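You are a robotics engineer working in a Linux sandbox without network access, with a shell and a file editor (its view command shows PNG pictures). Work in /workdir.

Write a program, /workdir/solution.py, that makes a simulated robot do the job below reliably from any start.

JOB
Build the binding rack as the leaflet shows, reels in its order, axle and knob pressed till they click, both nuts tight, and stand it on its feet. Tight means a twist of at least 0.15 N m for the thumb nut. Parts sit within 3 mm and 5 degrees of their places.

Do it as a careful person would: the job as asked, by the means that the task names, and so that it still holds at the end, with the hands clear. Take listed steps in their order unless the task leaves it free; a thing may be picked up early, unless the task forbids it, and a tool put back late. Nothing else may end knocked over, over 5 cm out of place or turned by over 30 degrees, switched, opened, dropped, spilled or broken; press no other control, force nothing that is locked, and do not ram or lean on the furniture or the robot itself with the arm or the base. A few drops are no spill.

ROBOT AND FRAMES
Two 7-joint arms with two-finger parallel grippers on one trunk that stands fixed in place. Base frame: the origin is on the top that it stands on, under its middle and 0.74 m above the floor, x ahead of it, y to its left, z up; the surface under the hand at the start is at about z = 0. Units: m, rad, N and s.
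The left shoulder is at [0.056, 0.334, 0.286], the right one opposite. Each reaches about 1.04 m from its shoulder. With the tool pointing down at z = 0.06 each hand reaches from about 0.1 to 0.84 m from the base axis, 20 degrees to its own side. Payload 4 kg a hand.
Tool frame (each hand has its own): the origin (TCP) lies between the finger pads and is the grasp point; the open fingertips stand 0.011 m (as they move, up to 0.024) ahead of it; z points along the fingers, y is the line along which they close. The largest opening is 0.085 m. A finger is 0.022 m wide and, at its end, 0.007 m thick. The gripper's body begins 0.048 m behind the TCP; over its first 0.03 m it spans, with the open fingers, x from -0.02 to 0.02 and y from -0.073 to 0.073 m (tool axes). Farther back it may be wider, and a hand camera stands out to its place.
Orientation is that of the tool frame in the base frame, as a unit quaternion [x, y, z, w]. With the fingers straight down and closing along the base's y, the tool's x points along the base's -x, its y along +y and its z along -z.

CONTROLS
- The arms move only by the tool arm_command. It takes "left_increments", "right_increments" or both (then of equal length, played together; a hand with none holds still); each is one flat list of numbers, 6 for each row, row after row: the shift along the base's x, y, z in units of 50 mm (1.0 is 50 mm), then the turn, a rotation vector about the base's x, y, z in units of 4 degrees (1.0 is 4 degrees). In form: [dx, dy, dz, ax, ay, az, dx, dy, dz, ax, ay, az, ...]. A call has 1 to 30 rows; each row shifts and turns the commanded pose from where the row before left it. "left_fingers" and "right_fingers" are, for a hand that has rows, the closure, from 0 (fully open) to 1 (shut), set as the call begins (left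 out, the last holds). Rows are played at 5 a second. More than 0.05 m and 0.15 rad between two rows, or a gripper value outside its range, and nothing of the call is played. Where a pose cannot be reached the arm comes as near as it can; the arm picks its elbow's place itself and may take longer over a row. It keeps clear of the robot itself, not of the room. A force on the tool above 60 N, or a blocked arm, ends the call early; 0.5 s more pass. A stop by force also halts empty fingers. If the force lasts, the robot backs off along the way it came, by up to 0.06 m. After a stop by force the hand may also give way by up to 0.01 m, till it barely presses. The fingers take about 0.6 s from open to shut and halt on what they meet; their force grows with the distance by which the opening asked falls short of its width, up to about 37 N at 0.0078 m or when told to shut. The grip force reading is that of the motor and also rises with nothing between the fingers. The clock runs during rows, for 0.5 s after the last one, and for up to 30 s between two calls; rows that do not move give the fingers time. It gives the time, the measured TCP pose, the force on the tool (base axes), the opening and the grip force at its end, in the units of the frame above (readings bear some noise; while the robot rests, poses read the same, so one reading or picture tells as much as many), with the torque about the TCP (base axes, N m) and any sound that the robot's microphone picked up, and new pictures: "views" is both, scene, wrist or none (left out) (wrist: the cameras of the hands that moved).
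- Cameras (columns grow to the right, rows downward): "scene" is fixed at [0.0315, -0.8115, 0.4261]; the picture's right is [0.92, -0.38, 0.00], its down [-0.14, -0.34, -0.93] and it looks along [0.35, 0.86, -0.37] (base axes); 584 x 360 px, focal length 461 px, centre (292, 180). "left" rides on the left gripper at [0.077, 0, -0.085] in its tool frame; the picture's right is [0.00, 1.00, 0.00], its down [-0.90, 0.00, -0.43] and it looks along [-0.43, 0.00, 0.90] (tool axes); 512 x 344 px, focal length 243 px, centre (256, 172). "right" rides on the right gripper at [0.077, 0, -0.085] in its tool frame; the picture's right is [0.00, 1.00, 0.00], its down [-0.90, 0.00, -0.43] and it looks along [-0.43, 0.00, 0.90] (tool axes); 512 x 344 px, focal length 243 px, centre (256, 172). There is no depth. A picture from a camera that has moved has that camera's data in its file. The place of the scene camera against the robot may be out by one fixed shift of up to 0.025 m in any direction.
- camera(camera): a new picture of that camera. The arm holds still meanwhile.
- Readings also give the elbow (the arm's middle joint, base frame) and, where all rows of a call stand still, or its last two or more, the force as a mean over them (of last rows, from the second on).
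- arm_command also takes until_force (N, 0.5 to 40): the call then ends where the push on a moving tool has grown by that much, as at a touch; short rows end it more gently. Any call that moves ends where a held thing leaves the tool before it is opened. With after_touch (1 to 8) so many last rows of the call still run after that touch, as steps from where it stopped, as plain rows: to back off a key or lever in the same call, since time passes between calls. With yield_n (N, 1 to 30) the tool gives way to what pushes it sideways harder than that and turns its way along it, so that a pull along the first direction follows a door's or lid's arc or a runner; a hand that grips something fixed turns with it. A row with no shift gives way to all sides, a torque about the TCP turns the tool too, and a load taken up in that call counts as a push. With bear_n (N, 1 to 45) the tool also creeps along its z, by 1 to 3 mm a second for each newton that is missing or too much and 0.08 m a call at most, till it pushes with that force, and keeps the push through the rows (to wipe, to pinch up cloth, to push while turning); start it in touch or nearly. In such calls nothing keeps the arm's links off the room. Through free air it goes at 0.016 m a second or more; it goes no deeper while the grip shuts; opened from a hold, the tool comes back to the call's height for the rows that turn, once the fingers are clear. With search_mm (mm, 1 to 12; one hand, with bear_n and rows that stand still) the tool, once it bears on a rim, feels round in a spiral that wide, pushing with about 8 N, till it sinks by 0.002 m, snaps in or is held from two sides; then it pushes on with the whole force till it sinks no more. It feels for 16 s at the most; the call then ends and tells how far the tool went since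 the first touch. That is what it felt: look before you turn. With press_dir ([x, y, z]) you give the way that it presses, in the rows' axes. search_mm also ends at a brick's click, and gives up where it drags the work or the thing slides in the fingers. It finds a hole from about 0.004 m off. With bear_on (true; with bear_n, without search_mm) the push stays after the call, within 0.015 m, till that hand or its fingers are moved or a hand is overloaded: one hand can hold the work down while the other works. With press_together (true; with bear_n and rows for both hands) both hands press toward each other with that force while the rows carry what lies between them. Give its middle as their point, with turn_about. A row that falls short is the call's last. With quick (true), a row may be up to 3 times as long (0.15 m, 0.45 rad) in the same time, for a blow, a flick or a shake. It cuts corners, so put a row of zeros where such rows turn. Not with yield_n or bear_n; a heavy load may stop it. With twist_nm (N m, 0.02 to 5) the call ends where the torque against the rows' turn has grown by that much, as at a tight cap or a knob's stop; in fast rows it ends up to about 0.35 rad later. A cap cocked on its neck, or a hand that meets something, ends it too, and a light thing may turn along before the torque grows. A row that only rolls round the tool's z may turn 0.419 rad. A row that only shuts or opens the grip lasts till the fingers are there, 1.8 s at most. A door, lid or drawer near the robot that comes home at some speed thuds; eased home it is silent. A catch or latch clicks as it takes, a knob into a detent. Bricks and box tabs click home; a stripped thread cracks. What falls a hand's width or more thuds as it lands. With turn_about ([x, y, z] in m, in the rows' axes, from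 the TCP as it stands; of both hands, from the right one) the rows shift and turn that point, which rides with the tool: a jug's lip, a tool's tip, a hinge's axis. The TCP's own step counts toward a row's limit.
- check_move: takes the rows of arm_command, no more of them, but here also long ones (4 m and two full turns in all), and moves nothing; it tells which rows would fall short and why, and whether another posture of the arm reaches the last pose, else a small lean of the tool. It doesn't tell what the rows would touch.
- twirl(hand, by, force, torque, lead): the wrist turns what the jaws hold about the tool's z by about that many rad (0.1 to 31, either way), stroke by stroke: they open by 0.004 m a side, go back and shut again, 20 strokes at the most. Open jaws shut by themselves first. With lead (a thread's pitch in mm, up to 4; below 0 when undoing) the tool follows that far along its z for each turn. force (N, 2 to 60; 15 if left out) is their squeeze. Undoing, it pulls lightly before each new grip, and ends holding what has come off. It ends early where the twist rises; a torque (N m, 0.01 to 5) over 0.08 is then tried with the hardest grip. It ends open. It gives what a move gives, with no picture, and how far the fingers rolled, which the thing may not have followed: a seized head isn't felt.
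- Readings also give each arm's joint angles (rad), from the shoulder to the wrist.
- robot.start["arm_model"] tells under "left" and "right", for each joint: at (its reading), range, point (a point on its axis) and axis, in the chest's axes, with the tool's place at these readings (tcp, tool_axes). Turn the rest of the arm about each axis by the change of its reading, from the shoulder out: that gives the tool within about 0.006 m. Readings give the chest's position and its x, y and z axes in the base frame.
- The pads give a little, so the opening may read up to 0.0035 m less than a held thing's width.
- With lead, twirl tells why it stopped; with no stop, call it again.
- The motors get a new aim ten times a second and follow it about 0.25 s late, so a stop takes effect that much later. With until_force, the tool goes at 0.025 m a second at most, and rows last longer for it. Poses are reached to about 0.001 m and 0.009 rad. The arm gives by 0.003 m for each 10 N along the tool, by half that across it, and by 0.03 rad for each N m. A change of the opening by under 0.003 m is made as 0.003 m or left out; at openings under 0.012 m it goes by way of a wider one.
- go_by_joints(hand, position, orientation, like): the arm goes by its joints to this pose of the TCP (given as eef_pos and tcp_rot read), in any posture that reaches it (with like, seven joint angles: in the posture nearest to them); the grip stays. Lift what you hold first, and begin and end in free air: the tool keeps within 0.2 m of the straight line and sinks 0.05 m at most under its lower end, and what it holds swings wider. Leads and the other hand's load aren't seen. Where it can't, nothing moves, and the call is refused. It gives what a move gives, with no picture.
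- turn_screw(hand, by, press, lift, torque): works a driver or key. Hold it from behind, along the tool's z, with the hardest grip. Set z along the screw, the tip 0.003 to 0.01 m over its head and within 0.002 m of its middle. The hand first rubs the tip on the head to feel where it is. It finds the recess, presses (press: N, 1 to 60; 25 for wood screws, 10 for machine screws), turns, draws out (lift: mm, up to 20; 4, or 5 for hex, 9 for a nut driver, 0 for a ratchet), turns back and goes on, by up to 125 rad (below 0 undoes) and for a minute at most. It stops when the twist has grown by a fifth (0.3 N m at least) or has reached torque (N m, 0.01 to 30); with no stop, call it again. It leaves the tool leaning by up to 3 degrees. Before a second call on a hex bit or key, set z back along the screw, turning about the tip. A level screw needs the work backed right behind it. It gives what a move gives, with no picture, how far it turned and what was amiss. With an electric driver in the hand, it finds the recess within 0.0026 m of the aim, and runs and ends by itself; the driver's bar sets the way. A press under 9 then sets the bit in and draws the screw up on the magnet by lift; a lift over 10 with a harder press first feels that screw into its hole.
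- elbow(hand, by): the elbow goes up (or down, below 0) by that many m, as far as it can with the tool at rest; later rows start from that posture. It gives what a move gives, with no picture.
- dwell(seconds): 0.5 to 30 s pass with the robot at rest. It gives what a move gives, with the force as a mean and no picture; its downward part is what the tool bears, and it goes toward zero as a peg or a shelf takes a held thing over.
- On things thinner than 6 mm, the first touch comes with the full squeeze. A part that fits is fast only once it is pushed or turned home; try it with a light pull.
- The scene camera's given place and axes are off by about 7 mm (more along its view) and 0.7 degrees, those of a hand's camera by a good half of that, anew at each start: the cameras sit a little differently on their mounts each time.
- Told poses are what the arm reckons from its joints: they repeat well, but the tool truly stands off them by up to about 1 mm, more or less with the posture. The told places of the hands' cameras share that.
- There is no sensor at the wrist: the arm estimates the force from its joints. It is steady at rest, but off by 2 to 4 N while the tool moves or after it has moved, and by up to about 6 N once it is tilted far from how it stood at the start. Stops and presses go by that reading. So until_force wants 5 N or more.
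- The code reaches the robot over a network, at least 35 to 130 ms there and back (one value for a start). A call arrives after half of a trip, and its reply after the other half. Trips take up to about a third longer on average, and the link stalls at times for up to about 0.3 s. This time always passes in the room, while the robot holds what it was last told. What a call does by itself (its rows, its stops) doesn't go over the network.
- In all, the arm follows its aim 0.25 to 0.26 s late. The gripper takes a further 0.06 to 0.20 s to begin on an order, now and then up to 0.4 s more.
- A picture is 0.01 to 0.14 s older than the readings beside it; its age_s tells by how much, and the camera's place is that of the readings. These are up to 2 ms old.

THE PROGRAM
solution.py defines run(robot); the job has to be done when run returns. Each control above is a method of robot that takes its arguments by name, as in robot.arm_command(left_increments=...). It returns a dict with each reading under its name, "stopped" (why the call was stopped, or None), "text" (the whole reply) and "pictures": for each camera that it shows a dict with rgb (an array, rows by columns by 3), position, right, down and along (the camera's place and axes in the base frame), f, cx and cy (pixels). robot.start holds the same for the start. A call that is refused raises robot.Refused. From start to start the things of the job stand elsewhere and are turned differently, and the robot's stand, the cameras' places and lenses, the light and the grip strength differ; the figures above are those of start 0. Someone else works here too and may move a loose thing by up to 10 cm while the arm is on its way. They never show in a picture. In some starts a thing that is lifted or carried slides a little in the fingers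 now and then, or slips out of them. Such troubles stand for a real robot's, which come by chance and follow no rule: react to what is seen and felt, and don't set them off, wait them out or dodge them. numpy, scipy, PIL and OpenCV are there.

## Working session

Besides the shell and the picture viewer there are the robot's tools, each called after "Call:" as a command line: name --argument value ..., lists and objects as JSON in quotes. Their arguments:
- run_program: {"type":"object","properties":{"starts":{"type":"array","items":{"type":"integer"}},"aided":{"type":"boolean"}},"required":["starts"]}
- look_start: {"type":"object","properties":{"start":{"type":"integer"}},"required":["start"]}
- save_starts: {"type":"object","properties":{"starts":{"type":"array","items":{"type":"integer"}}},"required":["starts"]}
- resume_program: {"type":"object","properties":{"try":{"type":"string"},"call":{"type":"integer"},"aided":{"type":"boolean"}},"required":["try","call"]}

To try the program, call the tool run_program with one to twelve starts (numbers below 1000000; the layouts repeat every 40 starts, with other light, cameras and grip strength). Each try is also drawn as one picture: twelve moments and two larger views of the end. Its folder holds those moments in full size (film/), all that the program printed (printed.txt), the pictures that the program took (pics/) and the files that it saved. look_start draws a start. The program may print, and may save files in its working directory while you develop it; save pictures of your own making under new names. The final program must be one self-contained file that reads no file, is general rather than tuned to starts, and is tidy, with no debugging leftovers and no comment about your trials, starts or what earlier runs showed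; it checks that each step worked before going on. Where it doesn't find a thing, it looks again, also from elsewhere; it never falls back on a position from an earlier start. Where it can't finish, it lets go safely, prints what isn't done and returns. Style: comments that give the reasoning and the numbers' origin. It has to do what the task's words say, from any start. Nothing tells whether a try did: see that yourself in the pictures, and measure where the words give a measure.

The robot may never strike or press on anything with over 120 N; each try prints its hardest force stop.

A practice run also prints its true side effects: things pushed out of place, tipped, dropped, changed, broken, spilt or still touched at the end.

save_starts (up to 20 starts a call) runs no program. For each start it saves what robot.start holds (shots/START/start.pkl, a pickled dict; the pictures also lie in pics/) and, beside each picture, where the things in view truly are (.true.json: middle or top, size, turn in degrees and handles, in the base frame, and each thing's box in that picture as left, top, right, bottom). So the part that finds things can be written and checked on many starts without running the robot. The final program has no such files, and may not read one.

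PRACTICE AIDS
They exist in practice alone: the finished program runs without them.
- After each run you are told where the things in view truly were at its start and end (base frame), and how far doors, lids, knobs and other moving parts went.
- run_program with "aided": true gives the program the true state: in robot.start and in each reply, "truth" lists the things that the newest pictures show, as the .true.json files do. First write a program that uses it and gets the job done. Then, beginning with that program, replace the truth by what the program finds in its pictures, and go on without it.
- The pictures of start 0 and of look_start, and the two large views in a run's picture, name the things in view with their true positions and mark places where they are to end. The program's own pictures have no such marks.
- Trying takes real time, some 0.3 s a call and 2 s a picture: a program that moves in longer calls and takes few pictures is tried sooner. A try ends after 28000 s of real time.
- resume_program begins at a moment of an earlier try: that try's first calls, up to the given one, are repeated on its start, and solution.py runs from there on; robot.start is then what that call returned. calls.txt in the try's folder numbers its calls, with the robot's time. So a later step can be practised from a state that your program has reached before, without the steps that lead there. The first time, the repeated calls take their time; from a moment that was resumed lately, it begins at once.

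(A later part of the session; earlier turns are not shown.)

```bash
cd /workdir && cat src/j_rack.py src/k_job.py
```

```text
# ------------------------------------------------------------------- handling the rack itself
# Seats on the frame. The axle's collar ends 3 mm over the board; a spacer and a reel add 40 mm.
AXLE_SEAT = Pose((BOARD - AXLE_STUB) * Z)
SPACER_SEATS = [Pose((BOARD + COLLAR_H + 0.04 * k) * Z) for k in range(5)]
REEL_SEATS = [seat.raised(TURNED['spacer'][1]) for seat in SPACER_SEATS[:4]]
SLEEVE_SEATS = [Pose(rod + (BOARD + k * TURNED['sleeve'][1]) * Z) for k in (0, 1) for rod in RODS]
CHEEK_SEAT = Pose((BOARD + 2 * TURNED['sleeve'][1]) * Z)
NUT_SEATS = [Pose(rod + CHEEK_SEAT.p + BOARD * Z) for rod in RODS]
KNOB_SEAT = CHEEK_SEAT.raised(BOARD)
NUT_TURNS = 6    # from where its thread catches down to the cheek: 6 mm at a pitch of 1 mm
TWIST = 0.25     # N m; the job asks for 0.15, and the torque reading is unsure by 0.1


def side_grips(kind, point, headings, leans, **options):
    """Grips on the rack by a hand that leans over to one of these headings (degrees)."""
    return [Grip(kind, lean, point, toward + 180 * (lean < 0), **options) for toward in headings for lean in leans]


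# Grips in the frame's own axes. A reel is held from the stem's side, a sleeve from outside.
REEL_GRIPS = [grip for seat in REEL_SEATS[1:3]
              for grip in side_grips('reel', seat.p, range(0, 181, 20), (55, 68, -55, -68), low=0.001)]
SLEEVE_GRIPS = [side_grips('sleeve', rod + 0.05 * Z, range(first, first + 161, 20), (55, 68, -55, -68), low=0.01)
                for rod, first in zip(RODS, (130, -110))]
BAR_GRIPS = [grip for sign in (-1, 1) for grip in side_grips(
    'frame', (0.06 * sign, RODS[0, 1], 0), [90 - 90 * sign], (38, 48, -62), width=BAR_TOP - FOOT)]
STEM_GRIPS = [grip for y in (-0.035, -0.01) for grip in side_grips(
    'frame', y * Y, [90], (0, 20, 40, -1, -20, -40, -60), width=2 * STEM_HALF)]
ROD_GRIPS = [Grip('rod', lean, rod, side, low=low) for rod in RODS for side in range(0, 360, 30)
             for lean, low in ((0, 0.165), (38, 0.10))]
NUT_GRIP = Grip('nut', 0)
# The finished rack hangs level from the middle of its end cheek.
TOP_GRIPS = [Grip('cheek', lean, CHEEK_SEAT.p - 0.035 * Y, side, 2 * STEM_HALF)
             for lean in (0, 20, -20) for side in (90, -90)]


def tipped(pose, degrees):
    """The rack's pose when it is tipped over its feet's edge; at 90 it stands on them."""
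    return pose @ Pose(FOOT * Y, turn(X, np.radians(degrees))) @ Pose(-FOOT * Y)


class RackHandler(Handler):
    """Holds, shifts and tips the frame with all that is on it, and turns the nuts."""

    @property
    def frame(self):
        return self.all('frame')[0]

    def route_ways(self, hand, grips, route):
        """Ways that come straight in to a grip, take the frame through some poses, and go out again."""
        options = []
        for grip in grips:
            out = grip.pose @ Pose(-0.11 * Z)
            options.append((0, [route[0] @ out] + [pose @ grip.pose for pose in route] + [route[-1] @ out], grip))
        room = dict(opening=grips[0].opening, others=self.at_home(other(hand)))
        clear = self.room(hand, **room).line_clearance(*sample_lines([poses[:2] for _, poses, _ in options]))
        return self.ways(hand, [option for option, gap in zip(options, clear) if gap > 0],
                         without=self.frame, **room)

    def moves(self, grips, route, limit=np.inf):
        """The best ways of either hand, up to a cost, to take the frame along a route if nothing stands on that."""
        others = [self.fixtures, spheres_of(t for t in self.things if self.frame not in (t, t.carrier))]
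        for a, b in zip(route, route[1:]):
            for share in np.linspace(0, 1, 2 + int(np.dot(a.distance(b), (1, 0.15)) / 0.02))[1:]:
                with supposing(self.frame, a.toward(b, share)):
                    places = spheres_of([self.frame])[:, :2]
                    if room_taken(self.frame, others, 0.002) or (places > self.corner - 0.02).any() \
                            or (places < self.corner - (BENCH_DEPTH, BENCH_WIDTH) + 0.05).any():
                        return []
        ways = [way for hand in HANDS for way in self.route_ways(hand, grips, route) if way.cost < limit]
        return list(itertools.islice(filter(self.leads_to, sorted(ways, key=lambda way: way.cost)[:6]), 2))

    def reach_round(self, way):
        """From the start of a way, measure the rack and put the open fingers round it."""
        hand, grip, expected = way.hand, way.tag, self.frame.pose
        self.measure(self.look(hand), self.frame)
        if np.dot(self.frame.pose.distance(expected), (1, 0.1)) > 0.012:
            raise Trouble('the frame has been moved')
        at = self.frame.pose @ grip.pose
        self.way_out[hand] = grip.opening, 0, at @ Pose(-0.11 * Z)
        self.move(hand, at @ Pose(-0.06 * Z))
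        if self.move(hand, at, step=0.005, touch=TOUCH + 3):
            self.frame.lost = True
            raise Trouble('the fingers met something at the frame')
        self.settle(hand, at)

    def move_rack(self, ways):
        """Take the frame along its route by the best way that a path leads to; False if none."""
        way = next(filter(self.approach, ways), None)
        if not way:
            return False
        hand, grip = way.hand, way.tag
        self.reach_round(way)
        self.close_on(hand, self.frame, grip)
        self.held[hand], self.hold[hand] = self.frame, grip.pose.inverse()
        # The rack's small correction since the planning applies to its whole route.
        correction = self.pose(hand) @ way.poses[1].inverse()
        correction = lying(flat(correction.p), correction.yaw)
        try:
            for pose in way.poses[2:-2]:
                self.move(hand, correction @ pose, step=0.01)
            self.move(hand, (correction @ way.poses[-2]).raised(0.002), step=0.01)
            self.move(hand, self.pose(hand).raised(-0.006), step=0.002, touch=TOUCH + 3)
        except Trouble:
            self.frame.lost = True
            raise
        finally:
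            self.held[hand] = None
            self.way_out[hand] = grip.opening, 0, self.pose(hand) @ Pose(-0.11 * Z)
        self.frame.pose = correction @ way.poses[-2] @ grip.pose.inverse()
        self.withdraw(hand)
        self.measure(self.look(hand), self.frame)
        return True

    def shifts(self, pose):
        """Ways to bring the lying frame to a pose.

        Bare or finished it is carried just over the bench or what lies on that, so that a
        slip does no harm. With loose parts on it, it is slid.
        """
        start, riders = self.frame.pose, self.frame.riders
        carries = [] if riders else itertools.product((STEM_GRIPS, ROD_GRIPS), (0.006, 0.04))
        for grips, lift in [(TOP_GRIPS, 0.006)] if riders and riders[-1].kind == 'knob' else carries:
            route = [start] + [start.toward(pose, share).raised(lift) for share in (0, 0.5, 1)] + [pose]
            if ways := self.moves(grips, route):
                return ways
        return self.moves(BAR_GRIPS, [start, pose])

    def tippings(self, limit):
        return self.moves(REEL_GRIPS, [tipped(self.frame.pose, degrees) for degrees in range(0, 91, 15)], limit)

    def screw_plans(self, nut):
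        """(cost, way to hold the rack, ways to turn the nut with the other hand), the best first.

        On its own the rack turns along before a nut is tight. A hold on a reel or on the
        other rod keeps it back. A stroke of three quarters of a turn is best: what the nut
        sits off the pads' middle then lies across them, and the next grip takes it out.
        """
        plans, options = [], []
        for stroke, spin in itertools.product((4.5, 3.0, 1.5), spins('nut')[::2]):
            at = nut.pose @ spin @ NUT_GRIP.pose
            rolled = [at @ lying(0 * Z, stroke * k / 3) for k in range(4)]
            options.append((0.5 * (4.5 - stroke), [at.raised(0.05)] + rolled, stroke))
        far_rod = int(np.linalg.norm(nut.seat.p[:2] - RODS[:, :2], axis=1).argmax())
        for hand in HANDS:
            holds = [way for grips in (REEL_GRIPS, SLEEVE_GRIPS[far_rod])
                     for way in self.route_ways(hand, grips, [self.frame.pose])]
            tried = []
            for hold in sorted(holds, key=lambda way: way.cost):
                if len(tried) < 5 and all(np.linalg.norm(hold.poses[0].p - p) > 0.06 for p in tried):
                    tried.append(hold.poses[0].p)
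                    body = self.arms[hand].body(hold.q_end, hold.tag.opening) + [0, 0, 0, 0.01]
                    turns = self.ways(other(hand), options, opening=NUT_GRIP.opening, mate=self.frame, others=body)
                    plans += [(hold.cost + way.cost, hold, turns) for way in turns[:1]]
        return sorted(plans, key=lambda plan: plan[0])

    def screw(self, nut, plans):
        """Turn a nut down and tighten it by the best plan that paths lead to; False if none."""
        for _, hold, turns in plans[:4]:
            if not self.approach(hold):
                continue
            self.reach_round(hold)
            hand = other(hold.hand)
            self.set_opening(hand, NUT_GRIP.opening)
            way = self.reach(turns)
            if way:
                self.measure(self.look(hand), self.frame)
                at = Pose(nut.pose.at(NUT_GRIP.pose.p), way.poses[1].R)
                self.way_out[hand] = NUT_GRIP.opening, way.poses[0].p[2], way.poses[0]
                if self.move(hand, at, step=0.005, touch=TOUCH + 3):
                    raise Trouble('the fingers met something at the nut')
                self.turn_tight(hand, nut, at, way.tag, hold)
                self.withdraw(hand)
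                self.go_home(hand)
            self.withdraw(hold.hand)
            if way:
                return True
        return False

    def turn_tight(self, hand, nut, at, stroke, hold):
        """Spin a nut down and tighten it, in strokes that begin at the pose at.

        While it runs freely the other hand stays open, so that the rack can centre itself
        under the turning fingers. The nut is tight once it has resisted twice, the second
        time from a fresh grip and so slowly that the torque reading cannot lag.
        """
        resisted = False
        while not resisted and nut.turned + stroke < (NUT_TURNS - 0.2) * 2 * np.pi:
            resisted = self.stroke(hand, nut, at, stroke, 0.4)
        self.close_on(hold.hand, self.frame, hold.tag)
        while not (self.stroke(hand, nut, at, min(stroke, 2.8), 0.1) and self.stroke(hand, nut, at, 0.8, 0.04)):
            if nut.turned > (NUT_TURNS + 3) * 2 * np.pi:
                nut.lost = True
                raise Trouble('the nut turns and turns without getting tight')
        if nut.turned < (NUT_TURNS - 1.5) * 2 * np.pi:
            raise Trouble('the nut sticks before it is down')

    def stroke(self, hand, nut, at, angle, step):
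        """Grip a nut, turn it in rows of step, let go and roll back; tells whether it resisted."""
        self.settle(hand, at)
        self.close_on(hand, nut, NUT_GRIP)
        # A light push makes the thread catch, and leaves room for the nut's way down.
        self.rows(hand, [[0, 0, -0.0015, 0, 0, 0]])
        stopped = self.roll(hand, angle, step, twist_nm=TWIST)
        rolled = (at.yaw - self.pose(hand).yaw + 0.1) % (2 * np.pi) - 0.1
        nut.turned += rolled
        self.set_opening(hand, NUT_GRIP.opening)
        self.roll(hand, -rolled)
        if stopped and 'torque' not in stopped:
            raise Trouble(f'the {hand} hand was {stopped}')
        return bool(stopped)


# ---------------------------------------------------------------------------------- the job
STACK = [('spacer', SPACER_SEATS[0])] + [
    step for k in range(4) for step in (('reel', REEL_SEATS[k]), ('spacer', SPACER_SEATS[k + 1]))]
STEPS = ([('axle', AXLE_SEAT)] + STACK + [('sleeve', seat) for seat in SLEEVE_SEATS]
         + [('cheek', CHEEK_SEAT)] + [('nut', seat) for seat in NUT_SEATS] + [('knob', KNOB_SEAT)])
THREAD = 0.019           # length of a rod's thread, at whose end a part can rest on the shank
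# How far over its seat a part may stop and be let go. A nut sinks 6 mm before its thread
# catches. The cheek has to be past the rods' shoulders, 8 mm over its seat.
SLACK = {'axle': 0.008, 'cheek': 0.004, 'nut': 0.0095, 'knob': 0.007}
# Where else over its seat a part can come to rest on its shaft.
PERCHES = {'nut': (0.003, 0.0065), 'knob': (0.002,), 'axle': (0.003,)}
TRIES = 8
EASY = 1.5               # a way that costs more comes close to things or to the joints' ends


class Job(RackHandler):
    def __init__(self, robot):
        super().__init__(robot)
        self.done = 0            # steps of STEPS that are finished
        self.fast = set()        # parts that have clicked home or are tight

    def place_for(self, step):
        kind, seat = STEPS[step]
        return Place(self.frame, seat, AXLE_STUB if kind == 'axle' else TIP_Z - seat.p[2], SLACK.get(kind, 0.008))

    def parts_for(self, step):
        kind, seat = STEPS[step]
        colour = self.order[REEL_SEATS.index(seat)] if kind == 'reel' else None
        return [part for part in self.all(kind) if part.colour == colour and part not in self.frame.riders[:step]]

    def find_lost(self):
        """Find what is astray. A part may have slid down its shaft or back into the holder."""
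        for thing in sorted((t for t in self.things if t.lost), key=lambda t: t.carrier is not None):
            places = [(thing.carrier, thing.seat)] if thing.carrier or thing.pose.p[2] < 0.002 else []
            if thing is self.frame:
                pose = thing.pose
                degrees = np.degrees(np.arccos(np.clip(pose.R[2, 2], -1, 1)))
                places = [(None, tipped(pose, end - degrees)) for end in (0, 90)]
                places = [(None, p.raised(z - p.p[2])) for (_, p), z in zip(places, (0, -FOOT))]
            elif thing.kind in TURNED or thing.kind == 'cheek':
                seats = [(self.all('holder')[0], seat) for kind, seat in HOLDER_SEATS if kind == thing.kind]
                if self.done < len(STEPS) and thing in self.parts_for(self.done):
                    seat = STEPS[self.done][1]
                    seats += [(self.frame, seat.raised(dz)) for dz in (0, *PERCHES.get(thing.kind, ()))]
                    if thing.kind in ('sleeve', 'cheek'):
                        seats += [(self.frame, Pose(flat(seat.p) + (TIP_Z - THREAD) * Z))]
                places += [(carrier, seat) for carrier, seat in seats
                           if np.hypot(*(carrier.pose.at(seat.p) - thing.pose.p)[:2]) < 0.02]
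            self.find(thing, places)

    def relocate(self, thing, poses, wanted):
        """Move a thing to the first of these poses that it can get to and where wanted() holds."""
        for pose in poses:
            place = Place(None, pose)
            if thing is self.frame:
                ways = self.shifts(pose)
            else:
                ways = list(itertools.islice(self.plans([thing], place), 2))
            with supposing(thing, pose):
                if not (ways and wanted()):
                    continue
            if thing is self.frame:
                if self.move_rack(ways):
                    return True
            elif hand := self.fetch(ways):
                self.lower(hand, place)
                self.let_go(hand, place)
                return True
        return False

    def make_room(self, wanted, things):
        """Move one of these things, or of their neighbours, to where wanted() holds.

        If no single move does that, a neighbour is cleared away to give the next try more room.
        """
        neighbours = self.neighbours(things)
        for thing in things[:1] + neighbours + things[1:]:
            if thing in neighbours:
                with supposing(thing, Pose((-2, 0, 0))):
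                    if not wanted():
                        continue
            if self.relocate(thing, self.free_poses(thing)[:60 if thing.kind in BOARDS else 6], wanted):
                return
        for thing in neighbours:
            away = [pose for pose in self.free_poses(thing)
                    if all(np.linalg.norm(pose.p - near.middle) > 0.25 for near in things)]
            if self.relocate(thing, away[:6], lambda: True):
                return
        raise NoRoom(f'the hands cannot get at the {things[0].name} as they need to')

    def workable(self):
        """Whether, with the frame where it is, a hand gets to each seat and to both nuts with ease."""
        before = [(thing, thing.carrier, thing.seat) for thing in self.things if thing.carrier is not self.frame]
        try:
            for step in range(self.done, len(STEPS)):
                place, part = self.place_for(step), self.parts_for(step)[0]
                part.put_on(self.frame, place.seat)
                if part.kind == 'nut':
                    costs = (cost - 1 for cost, *_ in self.screw_plans(part))
                else:
                    costs = (way.cost for grip in grips(part, USUAL_LEANS.get(part.kind, (38, 0))) for hand in HANDS
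                             for way in self.put_ways(hand, part, grip.pose.inverse(), grip.opening, place))
                if not any(cost < EASY for cost in costs):
                    return False
            return True
        finally:
            for thing, carrier, seat in before:
                thing.put_on(carrier, seat)

    def neighbours(self, things):
        """The loose things near these, the nearest first."""
        loose = {t: min(np.linalg.norm(flat(t.middle - thing.middle)) for thing in things) for t in self.things
                 if t.carrier is None and t.kind not in ('leaflet', 'holder', 'axle') and t not in things}
        return sorted((t for t in loose if loose[t] < 0.3), key=loose.get)

    def install(self):
        """Put the next part on."""
        place, parts = self.place_for(self.done), self.parts_for(self.done)
        if any(part.carrier is self.frame and part.seat.distance(place.seat)[0] < place.slack for part in parts):
            return
        hand = next((hand for hand in HANDS if self.held[hand] in parts), None)
        for _ in range(5):
            hand = hand or self.fetch(self.plans(parts, place))
            if hand:
                part = self.held[hand]
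                part.turned = 0.0
                self.lower(hand, place)
                if part.kind in ('axle', 'knob') and self.press(hand):
                    self.fast.add(part)
                return self.let_go(hand, place)
            self.make_room(lambda: any(self.plans(parts, place)),
                           [part for part in parts if part.carrier is None][:1] + [self.frame])
        raise Trouble(f'the {parts[0].name} cannot be taken as its seat requires')

    def press_home(self, part):
        """Press on a part's top with shut fingertips till it clicks."""
        top = part.pose.at((0, 0, part.height)) + (finger_reach(0) + 0.025) * Z
        ways = []
        for hand in HANDS:
            poses = [Pose(top, tool_axes(side)) for side in np.radians(np.arange(0, 360, 30))]
            ways += self.ways(hand, [(0, [pose.raised(0.03), pose.raised(-0.025)], None) for pose in poses],
                              opening=0.0, mate=self.frame, others=self.at_home(other(hand)))
        for way in sorted(ways, key=lambda way: way.cost)[:6]:
            hand = way.hand
            self.go_home(other(hand))
            if self.reach([way]):
                self.measure(self.look(hand), self.frame)
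                self.set_opening(hand, 0)
                self.way_out[hand] = 0, way.poses[0].p[2], way.poses[0]
                self.settle(hand, Pose(flat(part.pose.p) + top[2] * Z, way.poses[0].R))
                self.heard.clear()
                touched = self.move(hand, self.pose(hand).raised(-0.032), step=0.004, touch=TOUCH)
                if not (touched and (self.clicked() or self.press(hand))):
                    raise Trouble(f'the {part.name} did not click')
                self.withdraw(hand)
                return
        raise Trouble(f'no free way leads to the top of the {part.name}')

    def tighten(self, nut):
        for _ in range(3):
            if self.screw(nut, self.screw_plans(nut)):
                return
            self.make_room(lambda: self.screw_plans(nut), [self.frame])
        raise Trouble('the hands find no room to tighten a nut')

    def step(self):
        """Put the next part on, and make it fast if it is one of those."""
        self.install()
        part = self.frame.riders[self.done]
        if part not in self.fast and part.kind in ('axle', 'knob', 'nut'):
            (self.tighten if part.kind == 'nut' else self.press_home)(part)
            self.fast.add(part)
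        self.done += 1

    def stand_up(self):
        """Tip the rack onto its feet, first turning it to where an arm can do that with ease."""
        for limit in EASY * np.array([1, 1.5, 2, 3]):
            if self.frame.fallen or self.move_rack(self.tippings(limit)):
                return
            with contextlib.suppress(NoRoom):
                self.make_room(lambda: self.tippings(limit), [self.frame])
        raise Trouble('the hands find no room to stand the rack up')

    def clear_away(self):
        """Bring both hands out of close quarters, the higher one first."""
        for hand in sorted(HANDS, key=lambda hand: -self.pose(hand).p[2]):
            self.withdraw(hand)

    def persist(self, task):
        """Do a task; after each mishap sort things out and go at it again."""
        for attempt in range(TRIES):
            try:
                self.clear_away()
                self.find_lost()
                # A part that has twice failed to go on is gripped anew.
                wanted = self.parts_for(self.done) if self.done < len(STEPS) and attempt % 3 < 2 else []
                for hand in HANDS:
                    if self.held[hand] and self.held[hand] not in wanted:
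                        self.put_down(hand)
                return task()
            except (Trouble, self.robot.Refused) as mishap:
                print('Mishap:', mishap)
        raise Trouble('that did not get better with more tries')

    def prepare(self):
        """While the frame is bare and easy to carry, move it if it lies badly for the work to come."""
        for _ in range(4):
            if self.workable():
                return
            with contextlib.suppress(NoRoom):
                self.make_room(self.workable, [self.frame])

    def build(self):
        self.persist(self.prepare)
        while self.done < len(STEPS):
            self.persist(self.step)
        self.persist(self.stand_up)

    def park(self):
        """Put down what the hands still hold and take them out of the way, as far as that works."""
        for action, hand in itertools.product((self.withdraw, self.put_down, self.go_home), HANDS):
            if self.homes and (self.held[hand] or action != self.put_down):
                with contextlib.suppress(Trouble, self.robot.Refused):
                    action(hand)


def run(robot):
    job = Job(robot)
    try:
        job.survey()
        job.build()
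    except (Trouble, robot.Refused) as mishap:
        left = [kind for kind, _ in STEPS[job.done:]]
        print(f'Stopped: {mishap}. Not done:', ', '.join(left + ['standing the rack up']))
    else:
        print('The rack is built and stands on its feet.')
    job.park()
```

```bash
cd /workdir && cat exp/dev.py && cat off.py && cat mock.py && cat tmp/dry.py && cat summ.py && cat resume.sh && cat tmp/ed.py
```

```text
# ---- development harness
import pickle as _pk, time as _tm
np.set_printoptions(precision=4, suppress=True, linewidth=170)
_LOG=open('dev.txt','w'); _VIEWS=open('views.pkl','wb'); _N=[0]; _T0=_tm.time()
_print=print
def dbg(*a): _print(*a,file=_LOG,flush=True)
_call=Hands.call
def _call2(self,control,**k):
    _N[0]+=1
    try: st=_call(self,control,**k)
    except Exception as e: dbg(_N[0],'REFUSED',control,e); raise
    h=k.get('hand') or ('left' if 'left_increments' in k else 'right'); o=self.reading
    ex=[l[:150] for l in o['text'].split('\n') if not l.startswith(('left_','right_','chest','t:','left joints','right joints'))]
    n=len(k.get(h+'_increments',[]))//6
    ex=[e for e in ex if e]
    if n==1 and len(k)==1 and not ex: return st
    dbg(' ',_N[0],'t%.0f'%o['t'],'r%.0f'%(_tm.time()-_T0),control[:5],h[0],n or '',{a:(round(b,2) if isinstance(b,float) else b) for a,b in k.items() if a not in('hand','position','orientation','like') and 'incr' not in a} or '',np.array(o[h+'_eef_pos']),'F',np.array(o[h+'_ft_force']),'w',o[h+'_gripper_width'],('dq %.2f'%np.abs(np.array(k['like'])-self.joints(h)).max()) if 'like' in k else '',ex or '')
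    return st
Hands.call=_call2
_K={'frame':'rack frame','spacer':'spacer ring','reel':'binding reel','sleeve':'rail sleeve','cheek':'end cheek','axle':'reel axle','nut':'thumb nut','knob':'axle knob','holder':'rail holder'}
def _mid(t): return t.pose.at((0,-0.033,0.1075)) if t.kind=='frame' else t.middle
_vinit=View.__init__
def _vinit2(self,picture,mount,tool,opening,parts):
    _vinit(self,picture,mount,tool,opening,parts)
    import sys; f=sys._getframe(1); st=[]
    while f and len(st)<5: st.append(f.f_code.co_name); f=f.f_back
    hand=sys._getframe(1).f_locals.get('hand'); H=sys._getframe(1).f_locals.get('self')
    things=[(t.kind,t.name,t.pose.p,t.pose.R,t.lost) for t in getattr(H,'things',[])]
    self.n=_N[0]
    for tr in (getattr(getattr(H,'robot',None),'_truth',None) or []) if things else []:
        c=[t for t in H.things if _K.get(t.kind)==tr['name'] and t.kind!='holder']
        if c:
            e,t=min(((_mid(t)-tr['centre'],t) for t in c),key=lambda x:np.linalg.norm(x[0]))
            if np.linalg.norm(e)>(0.004 if t in H.held.values() else 0.008): dbg('    OFF v%d'%_N[0],tr['name'],tr['centre'],'tilt',tr['tilt'],'nearest',t.name,(e*1000).round(0),'held' if t in H.held.values() else '','lost' if any(t.lost for t in c) else '')
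    _pk.dump(dict(n=_N[0],hand=hand,stack=st,picture=picture,mount=mount.copy(),p=tool.p,R=tool.R,opening=opening,parts=parts,things=things,truth=getattr(getattr(H,'robot',None),'_truth',None)),_VIEWS); _VIEWS.flush()
View.__init__=_vinit2
class _Robot:
    def __init__(s,r): s._r=r; s._truth=r.start.get('truth')
    def __getattr__(s,a): return getattr(s._r,a)
    def camera(s,**k):
        _N[0]+=1; o=s._r.camera(**k); s._truth=o.get('truth'); return o
    def check_move(s,**k):
        _N[0]+=1; return s._r.check_move(**k)
def _true(H,thing):
    K={'frame':'rack frame','spacer':'spacer ring','reel':'binding reel','sleeve':'rail sleeve','cheek':'end cheek','axle':'reel axle','nut':'thumb nut','knob':'axle knob','holder':'rail holder'}
    m=_mid(thing)
    c=[t for t in getattr(H.robot,'_truth',None) or [] if t['name']==K[thing.kind]]
    if not c: return ''
    t=min(c,key=lambda t:np.linalg.norm(t['centre']-m))
    return 'est-true %s tilt %s'%(((m-t['centre'])*1000).round(1),t.get('tilt'))+(' dyaw %.1f'%np.degrees(wrap(thing.pose.yaw-np.radians(t['yaw']))) if thing.kind in BOARDS else '')
_last=[]
_fit=fit
def fit(*a,**k):
    _last.append(_fit(*a,**k)); return _last[-1]
def _wrap(name,get):
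    f=getattr(Lookout,name)
    def g(self,view,x,*a,**k):
        t=get(self,x); p=t.pose; _last.clear(); r='LOST'
        try: r=f(self,view,x,*a,**k); return r
        finally: dbg('   ',name,'v%d'%view.n,t.name,r,' '.join('%d/%.2f'%l[0] for l in _last),'moved',((t.middle-(p@t.pose.inverse()).at(t.middle))*1000).round(1),'turn',np.degrees(to_rotvec(t.pose.R@p.R.T)).round(1),_true(self,t))
    setattr(Lookout,name,g)
_wrap('measure',lambda s,x:x); _wrap('measure_hold',lambda s,x:s.held[x])
def _trace(cls,name,before=None,after=None):
    f=getattr(cls,name)
    def g(self,*a,**k):
        if before: dbg('==',name,*before(self,*a,**k))
        c=_tm.process_time(); r=f(self,*a,**k)
        if after: dbg('   ',name,'->',*after(self,r,*a,**k),'cpu %.0f'%(_tm.process_time()-c))
        return r
    setattr(cls,name,g)
_trace(Handler,'take',lambda s,t,w:(t.name,t.pose.p,w.hand,'lean %.0f'%np.degrees(w.tag.lean),'side %.0f'%np.degrees(heading(w.poses[-1].R[:,0])),'cost %.2f'%w.cost))
_trace(Handler,'feel_in',lambda s,h,top:('SHORT',s.held[h].name,s.held[h].pose.p,top),lambda s,r,h,top:(r,s.held[h].pose.p))
_trace(Handler,'lower',None,lambda s,r,h,pl:(s.held[h].name,'off seat',((s.held[h].pose.p-pl.pose.p)*1000).round(1)))
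_trace(Handler,'put_down',lambda s,h:(h,s.held[h].name))
_trace(Lookout,'find',lambda s,t,pl:(t.name,t.pose.p,len(pl)),lambda s,r,t,pl:(t.pose.p,'fallen' if t.fallen else '',t.carrier and t.carrier.name,_true(s,t)))
_trace(RackHandler,'reach_round',lambda s,w:(w.hand,'lean %.0f'%np.degrees(w.tag.lean),w.tag.pose.p,'cost %.2f'%w.cost,'route',len(w.poses),'frame',s.frame.pose.p,'yaw %.0f'%np.degrees(s.frame.pose.yaw)))
_trace(Job,'make_room',lambda s,w,th:([t.name for t in th],),lambda s,r,w,th:())
_trace(RackHandler,'stroke',None,lambda s,r,h,n,*a:(r,'turns %.2f'%(n.turned/2/np.pi)))
_trace(RackHandler,'screw_plans',None,lambda s,r,n:([(round(c,2),h.hand,t[0].tag) for c,h,t in r[:4]],))
def print(*a): _print(*a); dbg('PRINT',*a)
import io as _io, base64 as _b64, zlib as _zl, types as _ty, traceback as _tb
class _P(_pk.Pickler):
    def persistent_id(s,o):
        if isinstance(o,Pose):
            for k,(_,seat) in enumerate(STEPS):
                if o is seat: return 'STEP%d'%k
        if isinstance(o,(type,_ty.FunctionType)) and globals().get(o.__name__) is o and o.__module__==Pose.__module__: return o.__name__
class _U(_pk.Unpickler):
    def persistent_load(s,n): return STEPS[int(n[4:])][1] if n.startswith('STEP') else globals()[n]
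def ckpt(job,label='',**extra):
    d={k:v for k,v in job.__dict__.items() if k not in('robot',)}
    d['reading']={k:v for k,v in job.reading.items() if k not in('pictures','truth')}
    with open('ck_%d.pkl'%_N[0],'wb') as f: _P(f).dump((d,extra))
    dbg('## ckpt',_N[0],label)
def _ck(cls,name):
    if not hasattr(cls,name): return
    f=getattr(cls,name)
    def g(self,*a,**k):
        ckpt(self,name+' %d'%self.done); return f(self,*a,**k)
    setattr(cls,name,g)
for _n in ('step','lower','tighten','stand_up','press_home','find_lost_'): _ck(Job,_n)
_STATE=None
def experiment(job,extra): job.build()
_run=run
def run(robot):
    _pk.dump({k:v for k,v in robot.start.items() if k!='pictures'},open('start.pkl','wb'))
    try:
        if _STATE:
            d,extra=_U(_io.BytesIO(_zl.decompress(_b64.b64decode(_STATE[1])))).load(); _N[0]=_STATE[0]
            job=Job.__new__(Job); job.__dict__.update(d); job.robot=_Robot(robot)
            if not hasattr(job,'done'):
                job.done=len(job.frame.riders); job.fast=set(job.frame.riders[:1]); job.way_out=dict.fromkeys(HANDS)
                for k,r in enumerate(job.frame.riders): r.seat=STEPS[k][1]
            for t in job.things: t.__dict__.setdefault('turned',0.0)
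            experiment(job,extra)
        else: _run(_Robot(robot))
    except Exception: dbg(_tb.format_exc(limit=-3)); print('EXC',_tb.format_exc().splitlines()[-1])
    finally: dbg('real %.0f s, cpu %.0f s'%(_tm.time()-_T0,_tm.process_time()))
import sys; sys.path.insert(0,'/workdir')
from tools import *
from lib import *
import lib, time
np.set_printoptions(precision=4,suppress=True,linewidth=170)
def views_of(d, calibrated=False):
    mounts={h:np.zeros(6) for h in HANDS}; V=[]
    D=dumps(d+'/views.pkl')
    for i,r in enumerate(D):
        h=r['hand'] or HANDS[i%2]
        v=View(r['picture'],r['mount'] if calibrated else mounts[h],Pose(r['p'],r['R']),r['opening'],r['parts']); v.hand=h; v.rec=r; V.append(v)
    return V,mounts
SURV={int(d.split('start')[1]):d for d in sorted(glob.glob('/workdir/runs/009_*')+glob.glob('/workdir/runs/010_*'))}
KIND={'rack frame':'frame','spacer ring':'spacer','binding reel':'reel','rail sleeve':'sleeve','end cheek':'cheek','reel axle':'axle','thumb nut':'nut','axle knob':'knob'}
def true_things(tr):
    T=[]
    for t in tr:
        k=KIND.get(t['name'])
        if not k: continue
        P=lying([*t['centre'][:2],t['foot_top_z'][0]],np.radians(t['yaw']))
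        if k in('frame','cheek'): P=P@Pose((0,0.033,0))
        T.append(Thing(k,P))
    return T
def draw(v,things,k=3,crop=None,scene=None):
    im=cv2.resize(v.rgb,None,fx=k,fy=k,interpolation=cv2.INTER_CUBIC)
    for t in things:
        if t.kind=='leaflet': p=t.balls()[:,:3]; s=v.sees(p)
        else:
            p=t.outline(v.camera.p)[0]
            s=v.sees(p,np.vstack([o.balls() for o in (scene or things) if o is not t and o is not t.carrier]+[np.zeros((0,4))]))
        for u,ok in zip((v.project(p)+0.5)*k-0.5,s):
            if abs(u).max()<5000: cv2.circle(im,(int(round(u[0])),int(round(u[1]))),1,(0,255,0) if ok else (255,0,0),-1)
    return im
import mock
def world(s,cls):
    c,T=pickle.load(open('/workdir/tmp/worlds.pkl','rb'))[s]
    J=cls(mock.Mock(lib,s)); J.corner=c; J.floor=0.0
    J.things=[Thing(k,Pose(p,R),col) for k,col,p,R in T]
    h=J.all('holder')[0]
    for t in J.all('axle')+J.all('sleeve'): t.put_on(h,h.pose.inverse()@t.pose)
    J.order=list(REEL_HUES)
    J.find_homes()
    return J
import io
class _U(pickle.Unpickler):
    def persistent_load(s,n): return STEPS[int(n[4:])][1] if n.startswith("STEP") else getattr(lib,n)
def job_at(run,n):
    d,extra=_U(open('/workdir/runs/%s/ck_%d.pkl'%(run,n),'rb')).load()
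    J=Job.__new__(Job); J.__dict__.update(d); s=int(run.split('start')[1])
    M=mock.Mock(lib,s%40); M.arms=J.arms; M.o=dict(J.reading); M.q={h:J.joints(h) for h in HANDS}; M.o['stopped']=None; M.o['text']=''; J.robot=M
    return J,extra
def random_world(seed,cls):
    W=pickle.load(open('/workdir/tmp/worlds.pkl','rb')); rng=np.random.default_rng(seed); S=sorted(W)
    s=S[rng.integers(len(S))]; J=world(s,cls); F=J.fixtures[J.fixtures[:,2]<0.06]
    def gap(a,B):
        A=a.balls(); return (np.linalg.norm(A[:,None,:2]-B[:,:2],axis=2)-A[:,3:]-B[:,3]).min()
    placed=J.all('leaflet')
    for kind in ('holder','frame','cheek','reel','spacer','nut','knob'):
        pool=[(np.append(c,0)-Thing(k,Pose(p,R)).middle,Pose(p,R).yaw) for c,T in W.values() for k,col,p,R in T if k==kind]
        for t in J.all(kind):
            for n in range(10000):
                d,yaw=pool[rng.integers(len(pool))]
                xy=J.corner-d[:2]+rng.normal(0,0.015 if kind=='holder' else 0.04+n*1e-4,2)
                t.pose=lying(0*Z,yaw if kind=='holder' else rng.uniform(0,7)); t.pose=t.pose.moved(flat(np.append(xy,0)-t.middle))
                b=t.balls()[:,:2]
                if gap(t,spheres_of(placed))>0.02 and gap(t,F)>0.012 and (b<J.corner-0.04).all() and (b>J.corner-(0.74,1.08)).all(): break
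            placed.append(t)
    return J
_world=world
def world(s,cls,_r=[0]):
    if s<1000: return _world(s,cls)
    return random_world(s,cls)
"""Kinematic stand-in for the robot, for dry runs of the planner."""
import sys, numpy as np, pickle, os
sys.path.insert(0,'/workdir')
from tools import load
from scipy.spatial.transform import Rotation
class Mock:
    class Refused(Exception): pass
    def __init__(s,S,n):
        s.S=S; s.start=load(n); s.arms={h:S.Arm(s.start,h) for h in S.HANDS}; s.o=dict(s.start); s.o['text']=''
        s.q={h:np.array(s.start[h+'_joint angles']) for h in S.HANDS}
    def rd(s):
        s.o=dict(s.o)
        for h in s.q:
            _,_,p,R=s.arms[h].forward(s.q[h]); s.o[h+'_eef_pos']=list(p.round(4)); s.o[h+'_tcp_rot']=Rotation.from_matrix(R).as_quat(); s.o[h+'_joint angles']=s.q[h]
        return s.o
    def go_by_joints(s,hand,position,orientation,like):
        s.o['t']+=0.8+np.abs(s.q[hand]-like).max()/0.35; s.q[hand]=np.array(like); return s.rd()
    def arm_command(s,**k):
        for h in s.q:
            if h+'_fingers' in k: s.o[h+'_gripper_width']=0.085*(1-k[h+'_fingers'])
            _,_,p,R=s.arms[h].forward(s.q[h])
            for r in np.reshape(k.get(h+'_increments',[]),(-1,6)):
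                p=p+r[:3]*0.05; R=Rotation.from_rotvec(r[3:]*np.radians(4)).as_matrix()@R; s.o['t']+=0.2
                s.q[h]=s.arms[h].follow(s.q[h][None],p[None],R[None])[0][0]
        return s.rd()
    def camera(s,camera): return {'pictures':s.start['pictures']}
from off import *
import sys
class Dry(Job):
    log=[]
    def look(s,h): return None
    def measure(s,v,t): return True
    def measure_hold(s,v,h): pass
    def call(s,c,**k):
        s.reading=getattr(s.robot,c)(**k)
        for h,t in s.held.items():
            if t is not None: t.pose=s.pose(h)@s.hold[h]
        return None
    def close_on(s,h,t,g): s.set_opening(h,g.width); t.gripped=g.width
    def move(s,h,goal,step=0.02,touch=None):
        if touch and s.held[h] is not None and s.held[h].kind=='frame': goal=goal.raised(0.004)
        super().move(h,goal,step); 
        q=s.joints(h)
        if not s.arms[h].within(q*0.98): s.log.append('LIMIT %s'%q.round(2))
        return False
    def lower(s,h,pl):
        s.bring(h,pl); s.move(h,s.tool_for(h,pl.pose).raised(pl.rise+0.012)); s.move(h,s.tool_for(h,pl.pose))
    def press(s,h): return True
    def press_home(s,p): pass
    def turn_tight(s,h,n,at,stroke,hold): s.log.append('turn %s %.1f'%(h[0],stroke))
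    def take(s,t,w): s.log.append('%s:%s%.0f/%.1f'%(t.kind[:2],w.hand[0],np.degrees(w.tag.lean),w.cost)); super().take(t,w)
    def reach_round(s,w): s.log.append('RACK:%s%.0f/%.1f[%d]@%.2f,%.2f,%.0f'%(w.hand[0],np.degrees(w.tag.lean),w.cost,len(w.poses),*s.frame.pose.p[:2],np.degrees(s.frame.pose.yaw))); super().reach_round(w)
    def make_room(s,w,th):
        c=time.process_time(); s.log.append('ROOM(%s'%th[0].name)
        try: super().make_room(w,th)
        finally: s.log.append('%.0fs)'%(time.process_time()-c))
    def persist(s,task):
        s.clear_away(); task()
if __name__=='__main__':
  for s in map(int,sys.argv[1:]):
    J=world(s,Dry); J.log=[]; c=time.process_time()
    try: J.build(); r='OK'
    except Trouble as e: r='FAIL %s'%e
    print(s,r,'cpu %.0f t %.0f'%(time.process_time()-c,J.reading['t']),' '.join(J.log),flush=True)
import sys,glob,re
for d in sorted(glob.glob('/workdir/runs/%s_*'%sys.argv[1])):
    L=open(d+'/dev.txt').read().splitlines(); out=[]
    for l in L:
        if l.startswith('== take'):
            m=re.match(r'== take (.*?) \[.*\] (\w)\w+ lean (\S+)',l); out.append(' %s:%s%s'%(m[1].replace(' reel',''),m[2],'' if m[3] in('0','38') else '/'+m[3]))
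        elif l.startswith('SHORT'): out.append('.')
        elif 'measure' in l and ' False ' in l: out.append('<%s F v%s>'%(l.split()[0][7:],l.split()[1][1:]))
        elif 'REFUSED' in l: out.append('<ref>')
        elif 'thud' in l: out.append('<thud %s>'%l.split()[0])
        elif l.startswith(('!!','press')): out.append(' {'+l.strip('! ')[:90]+'}')
        elif l.startswith(('<run','real')) or 'Error' in l[:20]: out.append(' | '+l[:110])
    print(d.split('/')[-1],''.join(out))
#!/bin/bash
# usage: resume.sh RUN CALL [experiment.py]
python - "$1" "$2" <<'P' > tmp/state.py
import sys,zlib,base64
print('_STATE=(%s,%r)'%(sys.argv[2],base64.b64encode(zlib.compress(open('runs/%s/ck_%s.pkl'%(sys.argv[1],sys.argv[2]),'rb').read()))))
P
./build.sh exp/dev.py tmp/state.py $3
def rep(f,a,b):
    s=open('/workdir/src/'+f).read(); assert s.count(a)==1,(f,a,s.count(a)); open('/workdir/src/'+f,'w').write(s.replace(a,b))
def between(f,a,b,new):
    s=open('/workdir/src/'+f).read(); i=s.index(a); j=s.index(b,i) if b else len(s); open('/workdir/src/'+f,'w').write(s[:i]+new+s[j:])
```

```bash
cd /workdir && cp -r src src_old2 && ls runs | tail -40 && head -c 3000 runs/027_start8/printed.txt && cat exp/e30.py && cat exp/nut.py
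```

```text
015_start0
016_start0
017_start0
017_start1
017_start14
017_start2
017_start3
017_start4
018_start2
019_start2
020_start2
021_start2
022_start2
023_start2
024_start2
025_start1
025_start10
025_start11
025_start12
025_start14
025_start3
025_start4
025_start5
025_start6
025_start7
025_start8
025_start9
026_start0
026_start1
026_start11
026_start12
026_start14
026_start2
026_start3
026_start5
026_start6
026_start7
026_start8
026_start9
027_start8
hr ok [ 0.43  0.18 -0.27  1.54  0.05  1.43  2.44] -> [-0.09 -0.19  0.53  1.55  0.1   1.76 -0.16] 8.3
hl ok [ 0.56  0.42  1.07  1.43 -0.37  1.51 -2.65] -> [-0.74 -0.14  0.04  1.53  0.    1.75 -0.  ] 8.4
 b0 ok [-0.74 -0.14  0.04  1.53  0.    1.75 -0.  ] -> [-0.18 -0.16 -0.59  1.81  0.21  1.52  0.59] 2.5
 b1 ok [-0.18 -0.16 -0.59  1.81  0.21  1.52  0.59] -> [ 0.43 -0.17 -1.19  2.09  0.42  1.28  1.17] 2.5
 b2 ok [ 0.43 -0.17 -1.19  2.09  0.42  1.28  1.17] -> [-0.04 -0.08 -1.46  2.19  0.65  1.11  1.17] 2.1
share 1.00 ok [-0.04 -0.08 -1.46  2.19  0.65  1.11  1.17] -> [-0.8  -0.14 -0.    1.53 -0.    1.76  0.01] 4.7
  rest ok [-0.8  -0.14 -0.    1.53 -0.    1.76  0.01] -> [-0.8  -0.14 -0.    1.53 -0.    1.76  0.01] 0.8
 b0 ok [-0.8  -0.14 -0.    1.53 -0.    1.76  0.01] -> [-0.18 -0.16 -0.59  1.81  0.2   1.51  0.6 ] 2.6
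 b1 ok [-0.18 -0.16 -0.59  1.81  0.2   1.51  0.6 ] -> [ 0.43 -0.17 -1.19  2.09  0.42  1.28  1.17] 2.5
 b2 ok [ 0.43 -0.17 -1.19  2.09  0.42  1.28  1.17] -> [-0.09 -0.09 -1.5   2.18  0.65  1.11  1.18] 2.1
share 0.90 ok [-0.09 -0.09 -1.5   2.18  0.65  1.11  1.18] -> [-0.75 -0.14 -0.18  1.59  0.06  1.69  0.13] 4.2
  rest ok [-0.75 -0.14 -0.18  1.59  0.06  1.69  0.13] -> [-0.86 -0.14 -0.05  1.53 -0.01  1.75  0.02] 1.2
 b0 ok [-0.86 -0.14 -0.05  1.53 -0.01  1.75  0.02] -> [-0.23 -0.17 -0.62  1.81  0.2   1.51  0.61] 2.6
 b1 ok [-0.23 -0.17 -0.62  1.81  0.2   1.51  0.61] -> [ 0.42 -0.17 -1.19  2.09  0.41  1.28  1.18] 2.5
 b2 ok [ 0.42 -0.17 -1.19  2.09  0.41  1.28  1.18] -> [-0.05 -0.09 -1.47  2.19  0.65  1.11  1.17] 2.1
share 0.75 ok [-0.05 -0.09 -1.47  2.19  0.65  1.11  1.17] -> [-0.66 -0.13 -0.41  1.69  0.16  1.59  0.31] 3.6
  rest ok [-0.66 -0.13 -0.41  1.69  0.16  1.59  0.31] -> [-0.77 -0.14  0.02  1.53  0.    1.75  0.  ] 1.9
 b0 ok [-0.77 -0.14  0.02  1.53  0.    1.75  0.  ] -> [-0.14 -0.16 -0.56  1.81  0.21  1.52  0.58] 2.5
 b1 ok [-0.14 -0.16 -0.56  1.81  0.21  1.52  0.58] -> [ 0.41 -0.17 -1.2   2.09  0.41  1.28  1.18] 2.5
 b2 ok [ 0.41 -0.17 -1.2   2.09  0.41  1.28  1.18] -> [-0.11 -0.09 -1.52  2.18  0.65  1.11  1.17] 2.1
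share 0.50 ok [-0.11 -0.09 -1.52  2.18  0.65  1.11  1.17] -> [-0.4  -0.11 -0.73  1.86  0.34  1.44  0.57] 2.8
  rest ok [-0.4  -0.11 -0.73  1.86  0.34  1.44  0.57] -> [-0.8  -0.14 -0.    1.53 -0.    1.76  0.01] 2.7
 b0 ok [-0.8  -0.14 -0.    1.53 -0.    1.76  0.01] -> [-0.18 -0.17 -0.58  1.81  0.2   1.51  0.6 ] 2.6
 b1 ok [-0.18 -0.17 -0.58  1.81  0.2   1.51  0.6 ] -> [ 0.42 -0.17 -1.2   2.09  0.42  1.28  1.17] 2.5
 b2 ok [ 0.42 -0.17 -1.2   2.09  0.42  1.28  1.17] -> [-0.12 -0.09 -1.54  2.18  0.65  1.11  1.18] 2.1
share 0.25 ok [-0.12 -0.09 -1.54  2.18  0.65  1.11  1.18] -> [-0.23 -0.1  -1.09  2.02  0.49  1.28  0.87] 1.8
  rest ok [-0.23 -0.1  -1.09  2.02  0.49  1.28  0.87] -> [-0.78 -0.14  0.01  1.53  0.    1.75  0.  ] 3.7
 b0 ok [-0.78 -0.14  0.01  1.53  0.    1.75  0.  ] -> [-0.16 -0.16 -0.57  1.81  0.21  1.52  0.58] 2.5
 b1 ok [-0.16 -0.16 -0.57  1.81  0.21  1.52  0.58] -> [ 0.41 -0.18 -1.2   2.09  0.41  1.28  1.18
def run(robot):
    J=Job(_Robot(robot))
    HL=np.array([-0.7868, -0.1407,  0.003 ,  1.5282,  0.0004,  1.754 ,  0.0049]); HR=np.array([-0.0307, -0.1964,  0.5736,  1.5439,  0.1081,  1.7623, -0.1697])
    W=np.array([-0.106 , -0.0908, -1.5187,  2.1835,  0.6523,  1.1079,  1.1742]); A=np.array([ 0.38,-0.19,-1.21,2.09,0.4,1.27,1.2])
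    def go(h,q,label,like=True):
        _,_,p,R=J.arms[h].forward(q); q0=J.joints(h); t=J.reading['t']
        try:
            J.call('go_by_joints',hand=h,position=p.tolist(),orientation=Rotation.from_matrix(R).as_quat().tolist(),**({'like':q.tolist()} if like else {}))
            print(label,'ok',q0.round(2),'->',J.joints(h).round(2),'%.1f'%(J.reading['t']-t)); return True
        except robot.Refused as e:
            print(label,'REFUSED',q0.round(2),'->',q.round(2),e); return False
    go('right',HR,'hr'); go('left',HL,'hl'); 
    def back():
        go('left',(HL+A)/2,' b0'); go('left',A,' b1'); go('left',W,' b2')
    back()
    for f in (1.0,0.9,0.75,0.5,0.25):
        if go('left',W+f*(HL-W),'share %.2f'%f):
            go('left',HL,'  rest'); back()
    for d in ((0,0.2,0,0,0,0,0),(0,-0.2,0,0,0,0,0),(0.3,0,-0.3,0,0,0,0),(0,0,0,0,0,-0.2,0)):
        if go('left',HL+d,'var %s'%(d,)): back()
    if go('left',HL,'nolike',False): back()
    J.set_opening('left',0.024)
    go('left',HL,'narrow')

# ---- experiment: torque against angle
STEPS[:] = [s for s in STEPS if s[0] in ('sleeve', 'cheek', 'nut')]
_sp = RackHandler.screw_plans
def _sp2(self, nut):
    far = int(np.linalg.norm(nut.seat.p[:2] - RODS[:, :2], axis=1).argmax())
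    REEL_GRIPS[:] = SLEEVE_GRIPS[far][:1]
    return _sp(self, nut)
RackHandler.screw_plans = _sp2
Job.stand_up = lambda self: None
def _tq(self, hand, nut, label, n=2):
    rs = [self.reading]
    for _ in range(n):
        rs.append(self.robot.camera(camera=hand))
    tr = self.robot._truth or []
    nuts = [t for t in tr if t['name'] == 'thumb nut' and np.linalg.norm(np.array(t['centre'])[:2] - self.pose(hand).p[:2]) < 0.01]
    fr = [t for t in tr if t['name'] in ('rack frame', 'end cheek')]
    o = other(hand)
    dbg('TQ', label, 'yaw %.3f' % self.pose(hand).yaw, 'tz', [r.get(hand + '_torque', [0, 0, None])[2] for r in rs], 'helper tz', [r.get(o + '_torque', [0, 0, None])[2] for r in rs],
        'F', rs[-1].get(hand + '_ft_force'), 'Fh', rs[-1].get(o + '_ft_force'), 'g', self.reading[hand + '_gripper_force'],
        'nut', [(t['yaw'], t['centre'][2]) for t in nuts], 'frame', [t['yaw'] for t in fr[:1]], 'heard', self.heard)
    return np.mean([r[hand + '_torque'][2] for r in rs if hand + '_torque' in r])
def _curve(self, hand, nut, at, total, step):
    self.settle(hand, at)
    self.close_on(hand, nut, NUT_GRIP)
    self.rows(hand, [[0, 0, -0.0005, 0, 0, 0]])
    self.heard.clear()
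    t0 = _tq(self, hand, nut, 'gripped %.3f' % (nut.turned / 2 / np.pi))
    done = 0
    while done < total - step:
        st = self.roll(hand, step, 0.4)
        done += step
        t = _tq(self, hand, nut, 'step %.3f' % ((nut.turned + done) / 2 / np.pi))
        if st or abs(t - t0) > 2.5: break
    nut.turned += done
    self.set_opening(hand, NUT_GRIP.opening)
    _tq(self, hand, nut, 'opened')
    self.roll(hand, -done)
def _fast(self, hand, nut, at, angle):
    self.settle(hand, at)
    self.close_on(hand, nut, NUT_GRIP)
    self.rows(hand, [[0, 0, -0.0015, 0, 0, 0]])
    st = self.roll(hand, angle, 0.4, twist_nm=0.5)
    rolled = (at.yaw - self.pose(hand).yaw + 0.1) % (2 * np.pi) - 0.1
    nut.turned += rolled
    _tq(self, hand, nut, 'fast %.3f %s' % (nut.turned / 2 / np.pi, bool(st)), 1)
    self.set_opening(hand, NUT_GRIP.opening)
    self.roll(hand, -rolled)
def _twirl(self, hand, nut, **k):
    self.heard.clear()
    self.call('twirl', hand=hand, lead=1.0, **k)
    dbg('TW', k, [l for l in self.reading['text'].split('\n') if not l.startswith(('left_', 'right_', 'chest'))], self.joints(hand))
    nut.turned += self.reading.get('fingers rolled', 0) or 0
    _tq(self, hand, nut, 'twirled %.3f' % (nut.turned / 2 / np.pi), 1)
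    return self.reading['stopped'] or 'stopped' in self.reading['text']
def _back(self, hand, at):
    j = self.joints(hand)[6]
    self.set_opening(hand, NUT_GRIP.opening)
    s = np.sign(self.arms[hand].forward(self.joints(hand))[1][6] @ self.pose(hand).R[:, 2])
    self.roll(hand, s * (self._j7 - j))
def _turn_tight(self, hand, nut, at, stroke, hold):
    which = len(self.fast)
    variant = (int(round(abs(self.robot.start['left_eef_pos'][2]) * 1e4)) + which) % 2
    dbg('VARIANT', variant, 'nut', which, 'stroke', stroke)
    self._j7 = self.joints(hand)[6]
    if which == 0:
        self.rest(hand)
        for k in range(3): _tq(self, hand, nut, 'rest', 3); self.rest(hand)
        for k in range(4): self.rest(hand, 8); dbg('REST8', self.reading[hand + '_torque'], self.reading[hand + '_ft_force'])
        dbg(self.reading['text'])
        for k in range(4): self.call('dwell', seconds=2.0); dbg('DWELL', self.reading[hand + '_torque'], self.reading[hand + '_ft_force'])
        dbg(self.reading['text'])
    if variant == 1 and which == 1:
        self.settle(hand, at)
        self.close_on(hold.hand, self.frame, hold.tag)
        for _ in range(2):
            if _twirl(self, hand, nut, by=25.0, torque=0.25): break
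    else:
        while nut.turned + stroke < 5.8 * 2 * np.pi: _fast(self, hand, nut, at, stroke)
        self.close_on(hold.hand, self.frame, hold.tag)
        if variant == 1:
            self.settle(hand, at)
            _twirl(self, hand, nut, by=8.0, torque=0.25)
    if variant == 1:
        _back(self, hand, at)
        _curve(self, hand, nut, at, min(stroke, 0.9), 0.06)
    else:
        _curve(self, hand, nut, at, stroke, 0.15)
RackHandler.turn_tight = _turn_tight
```

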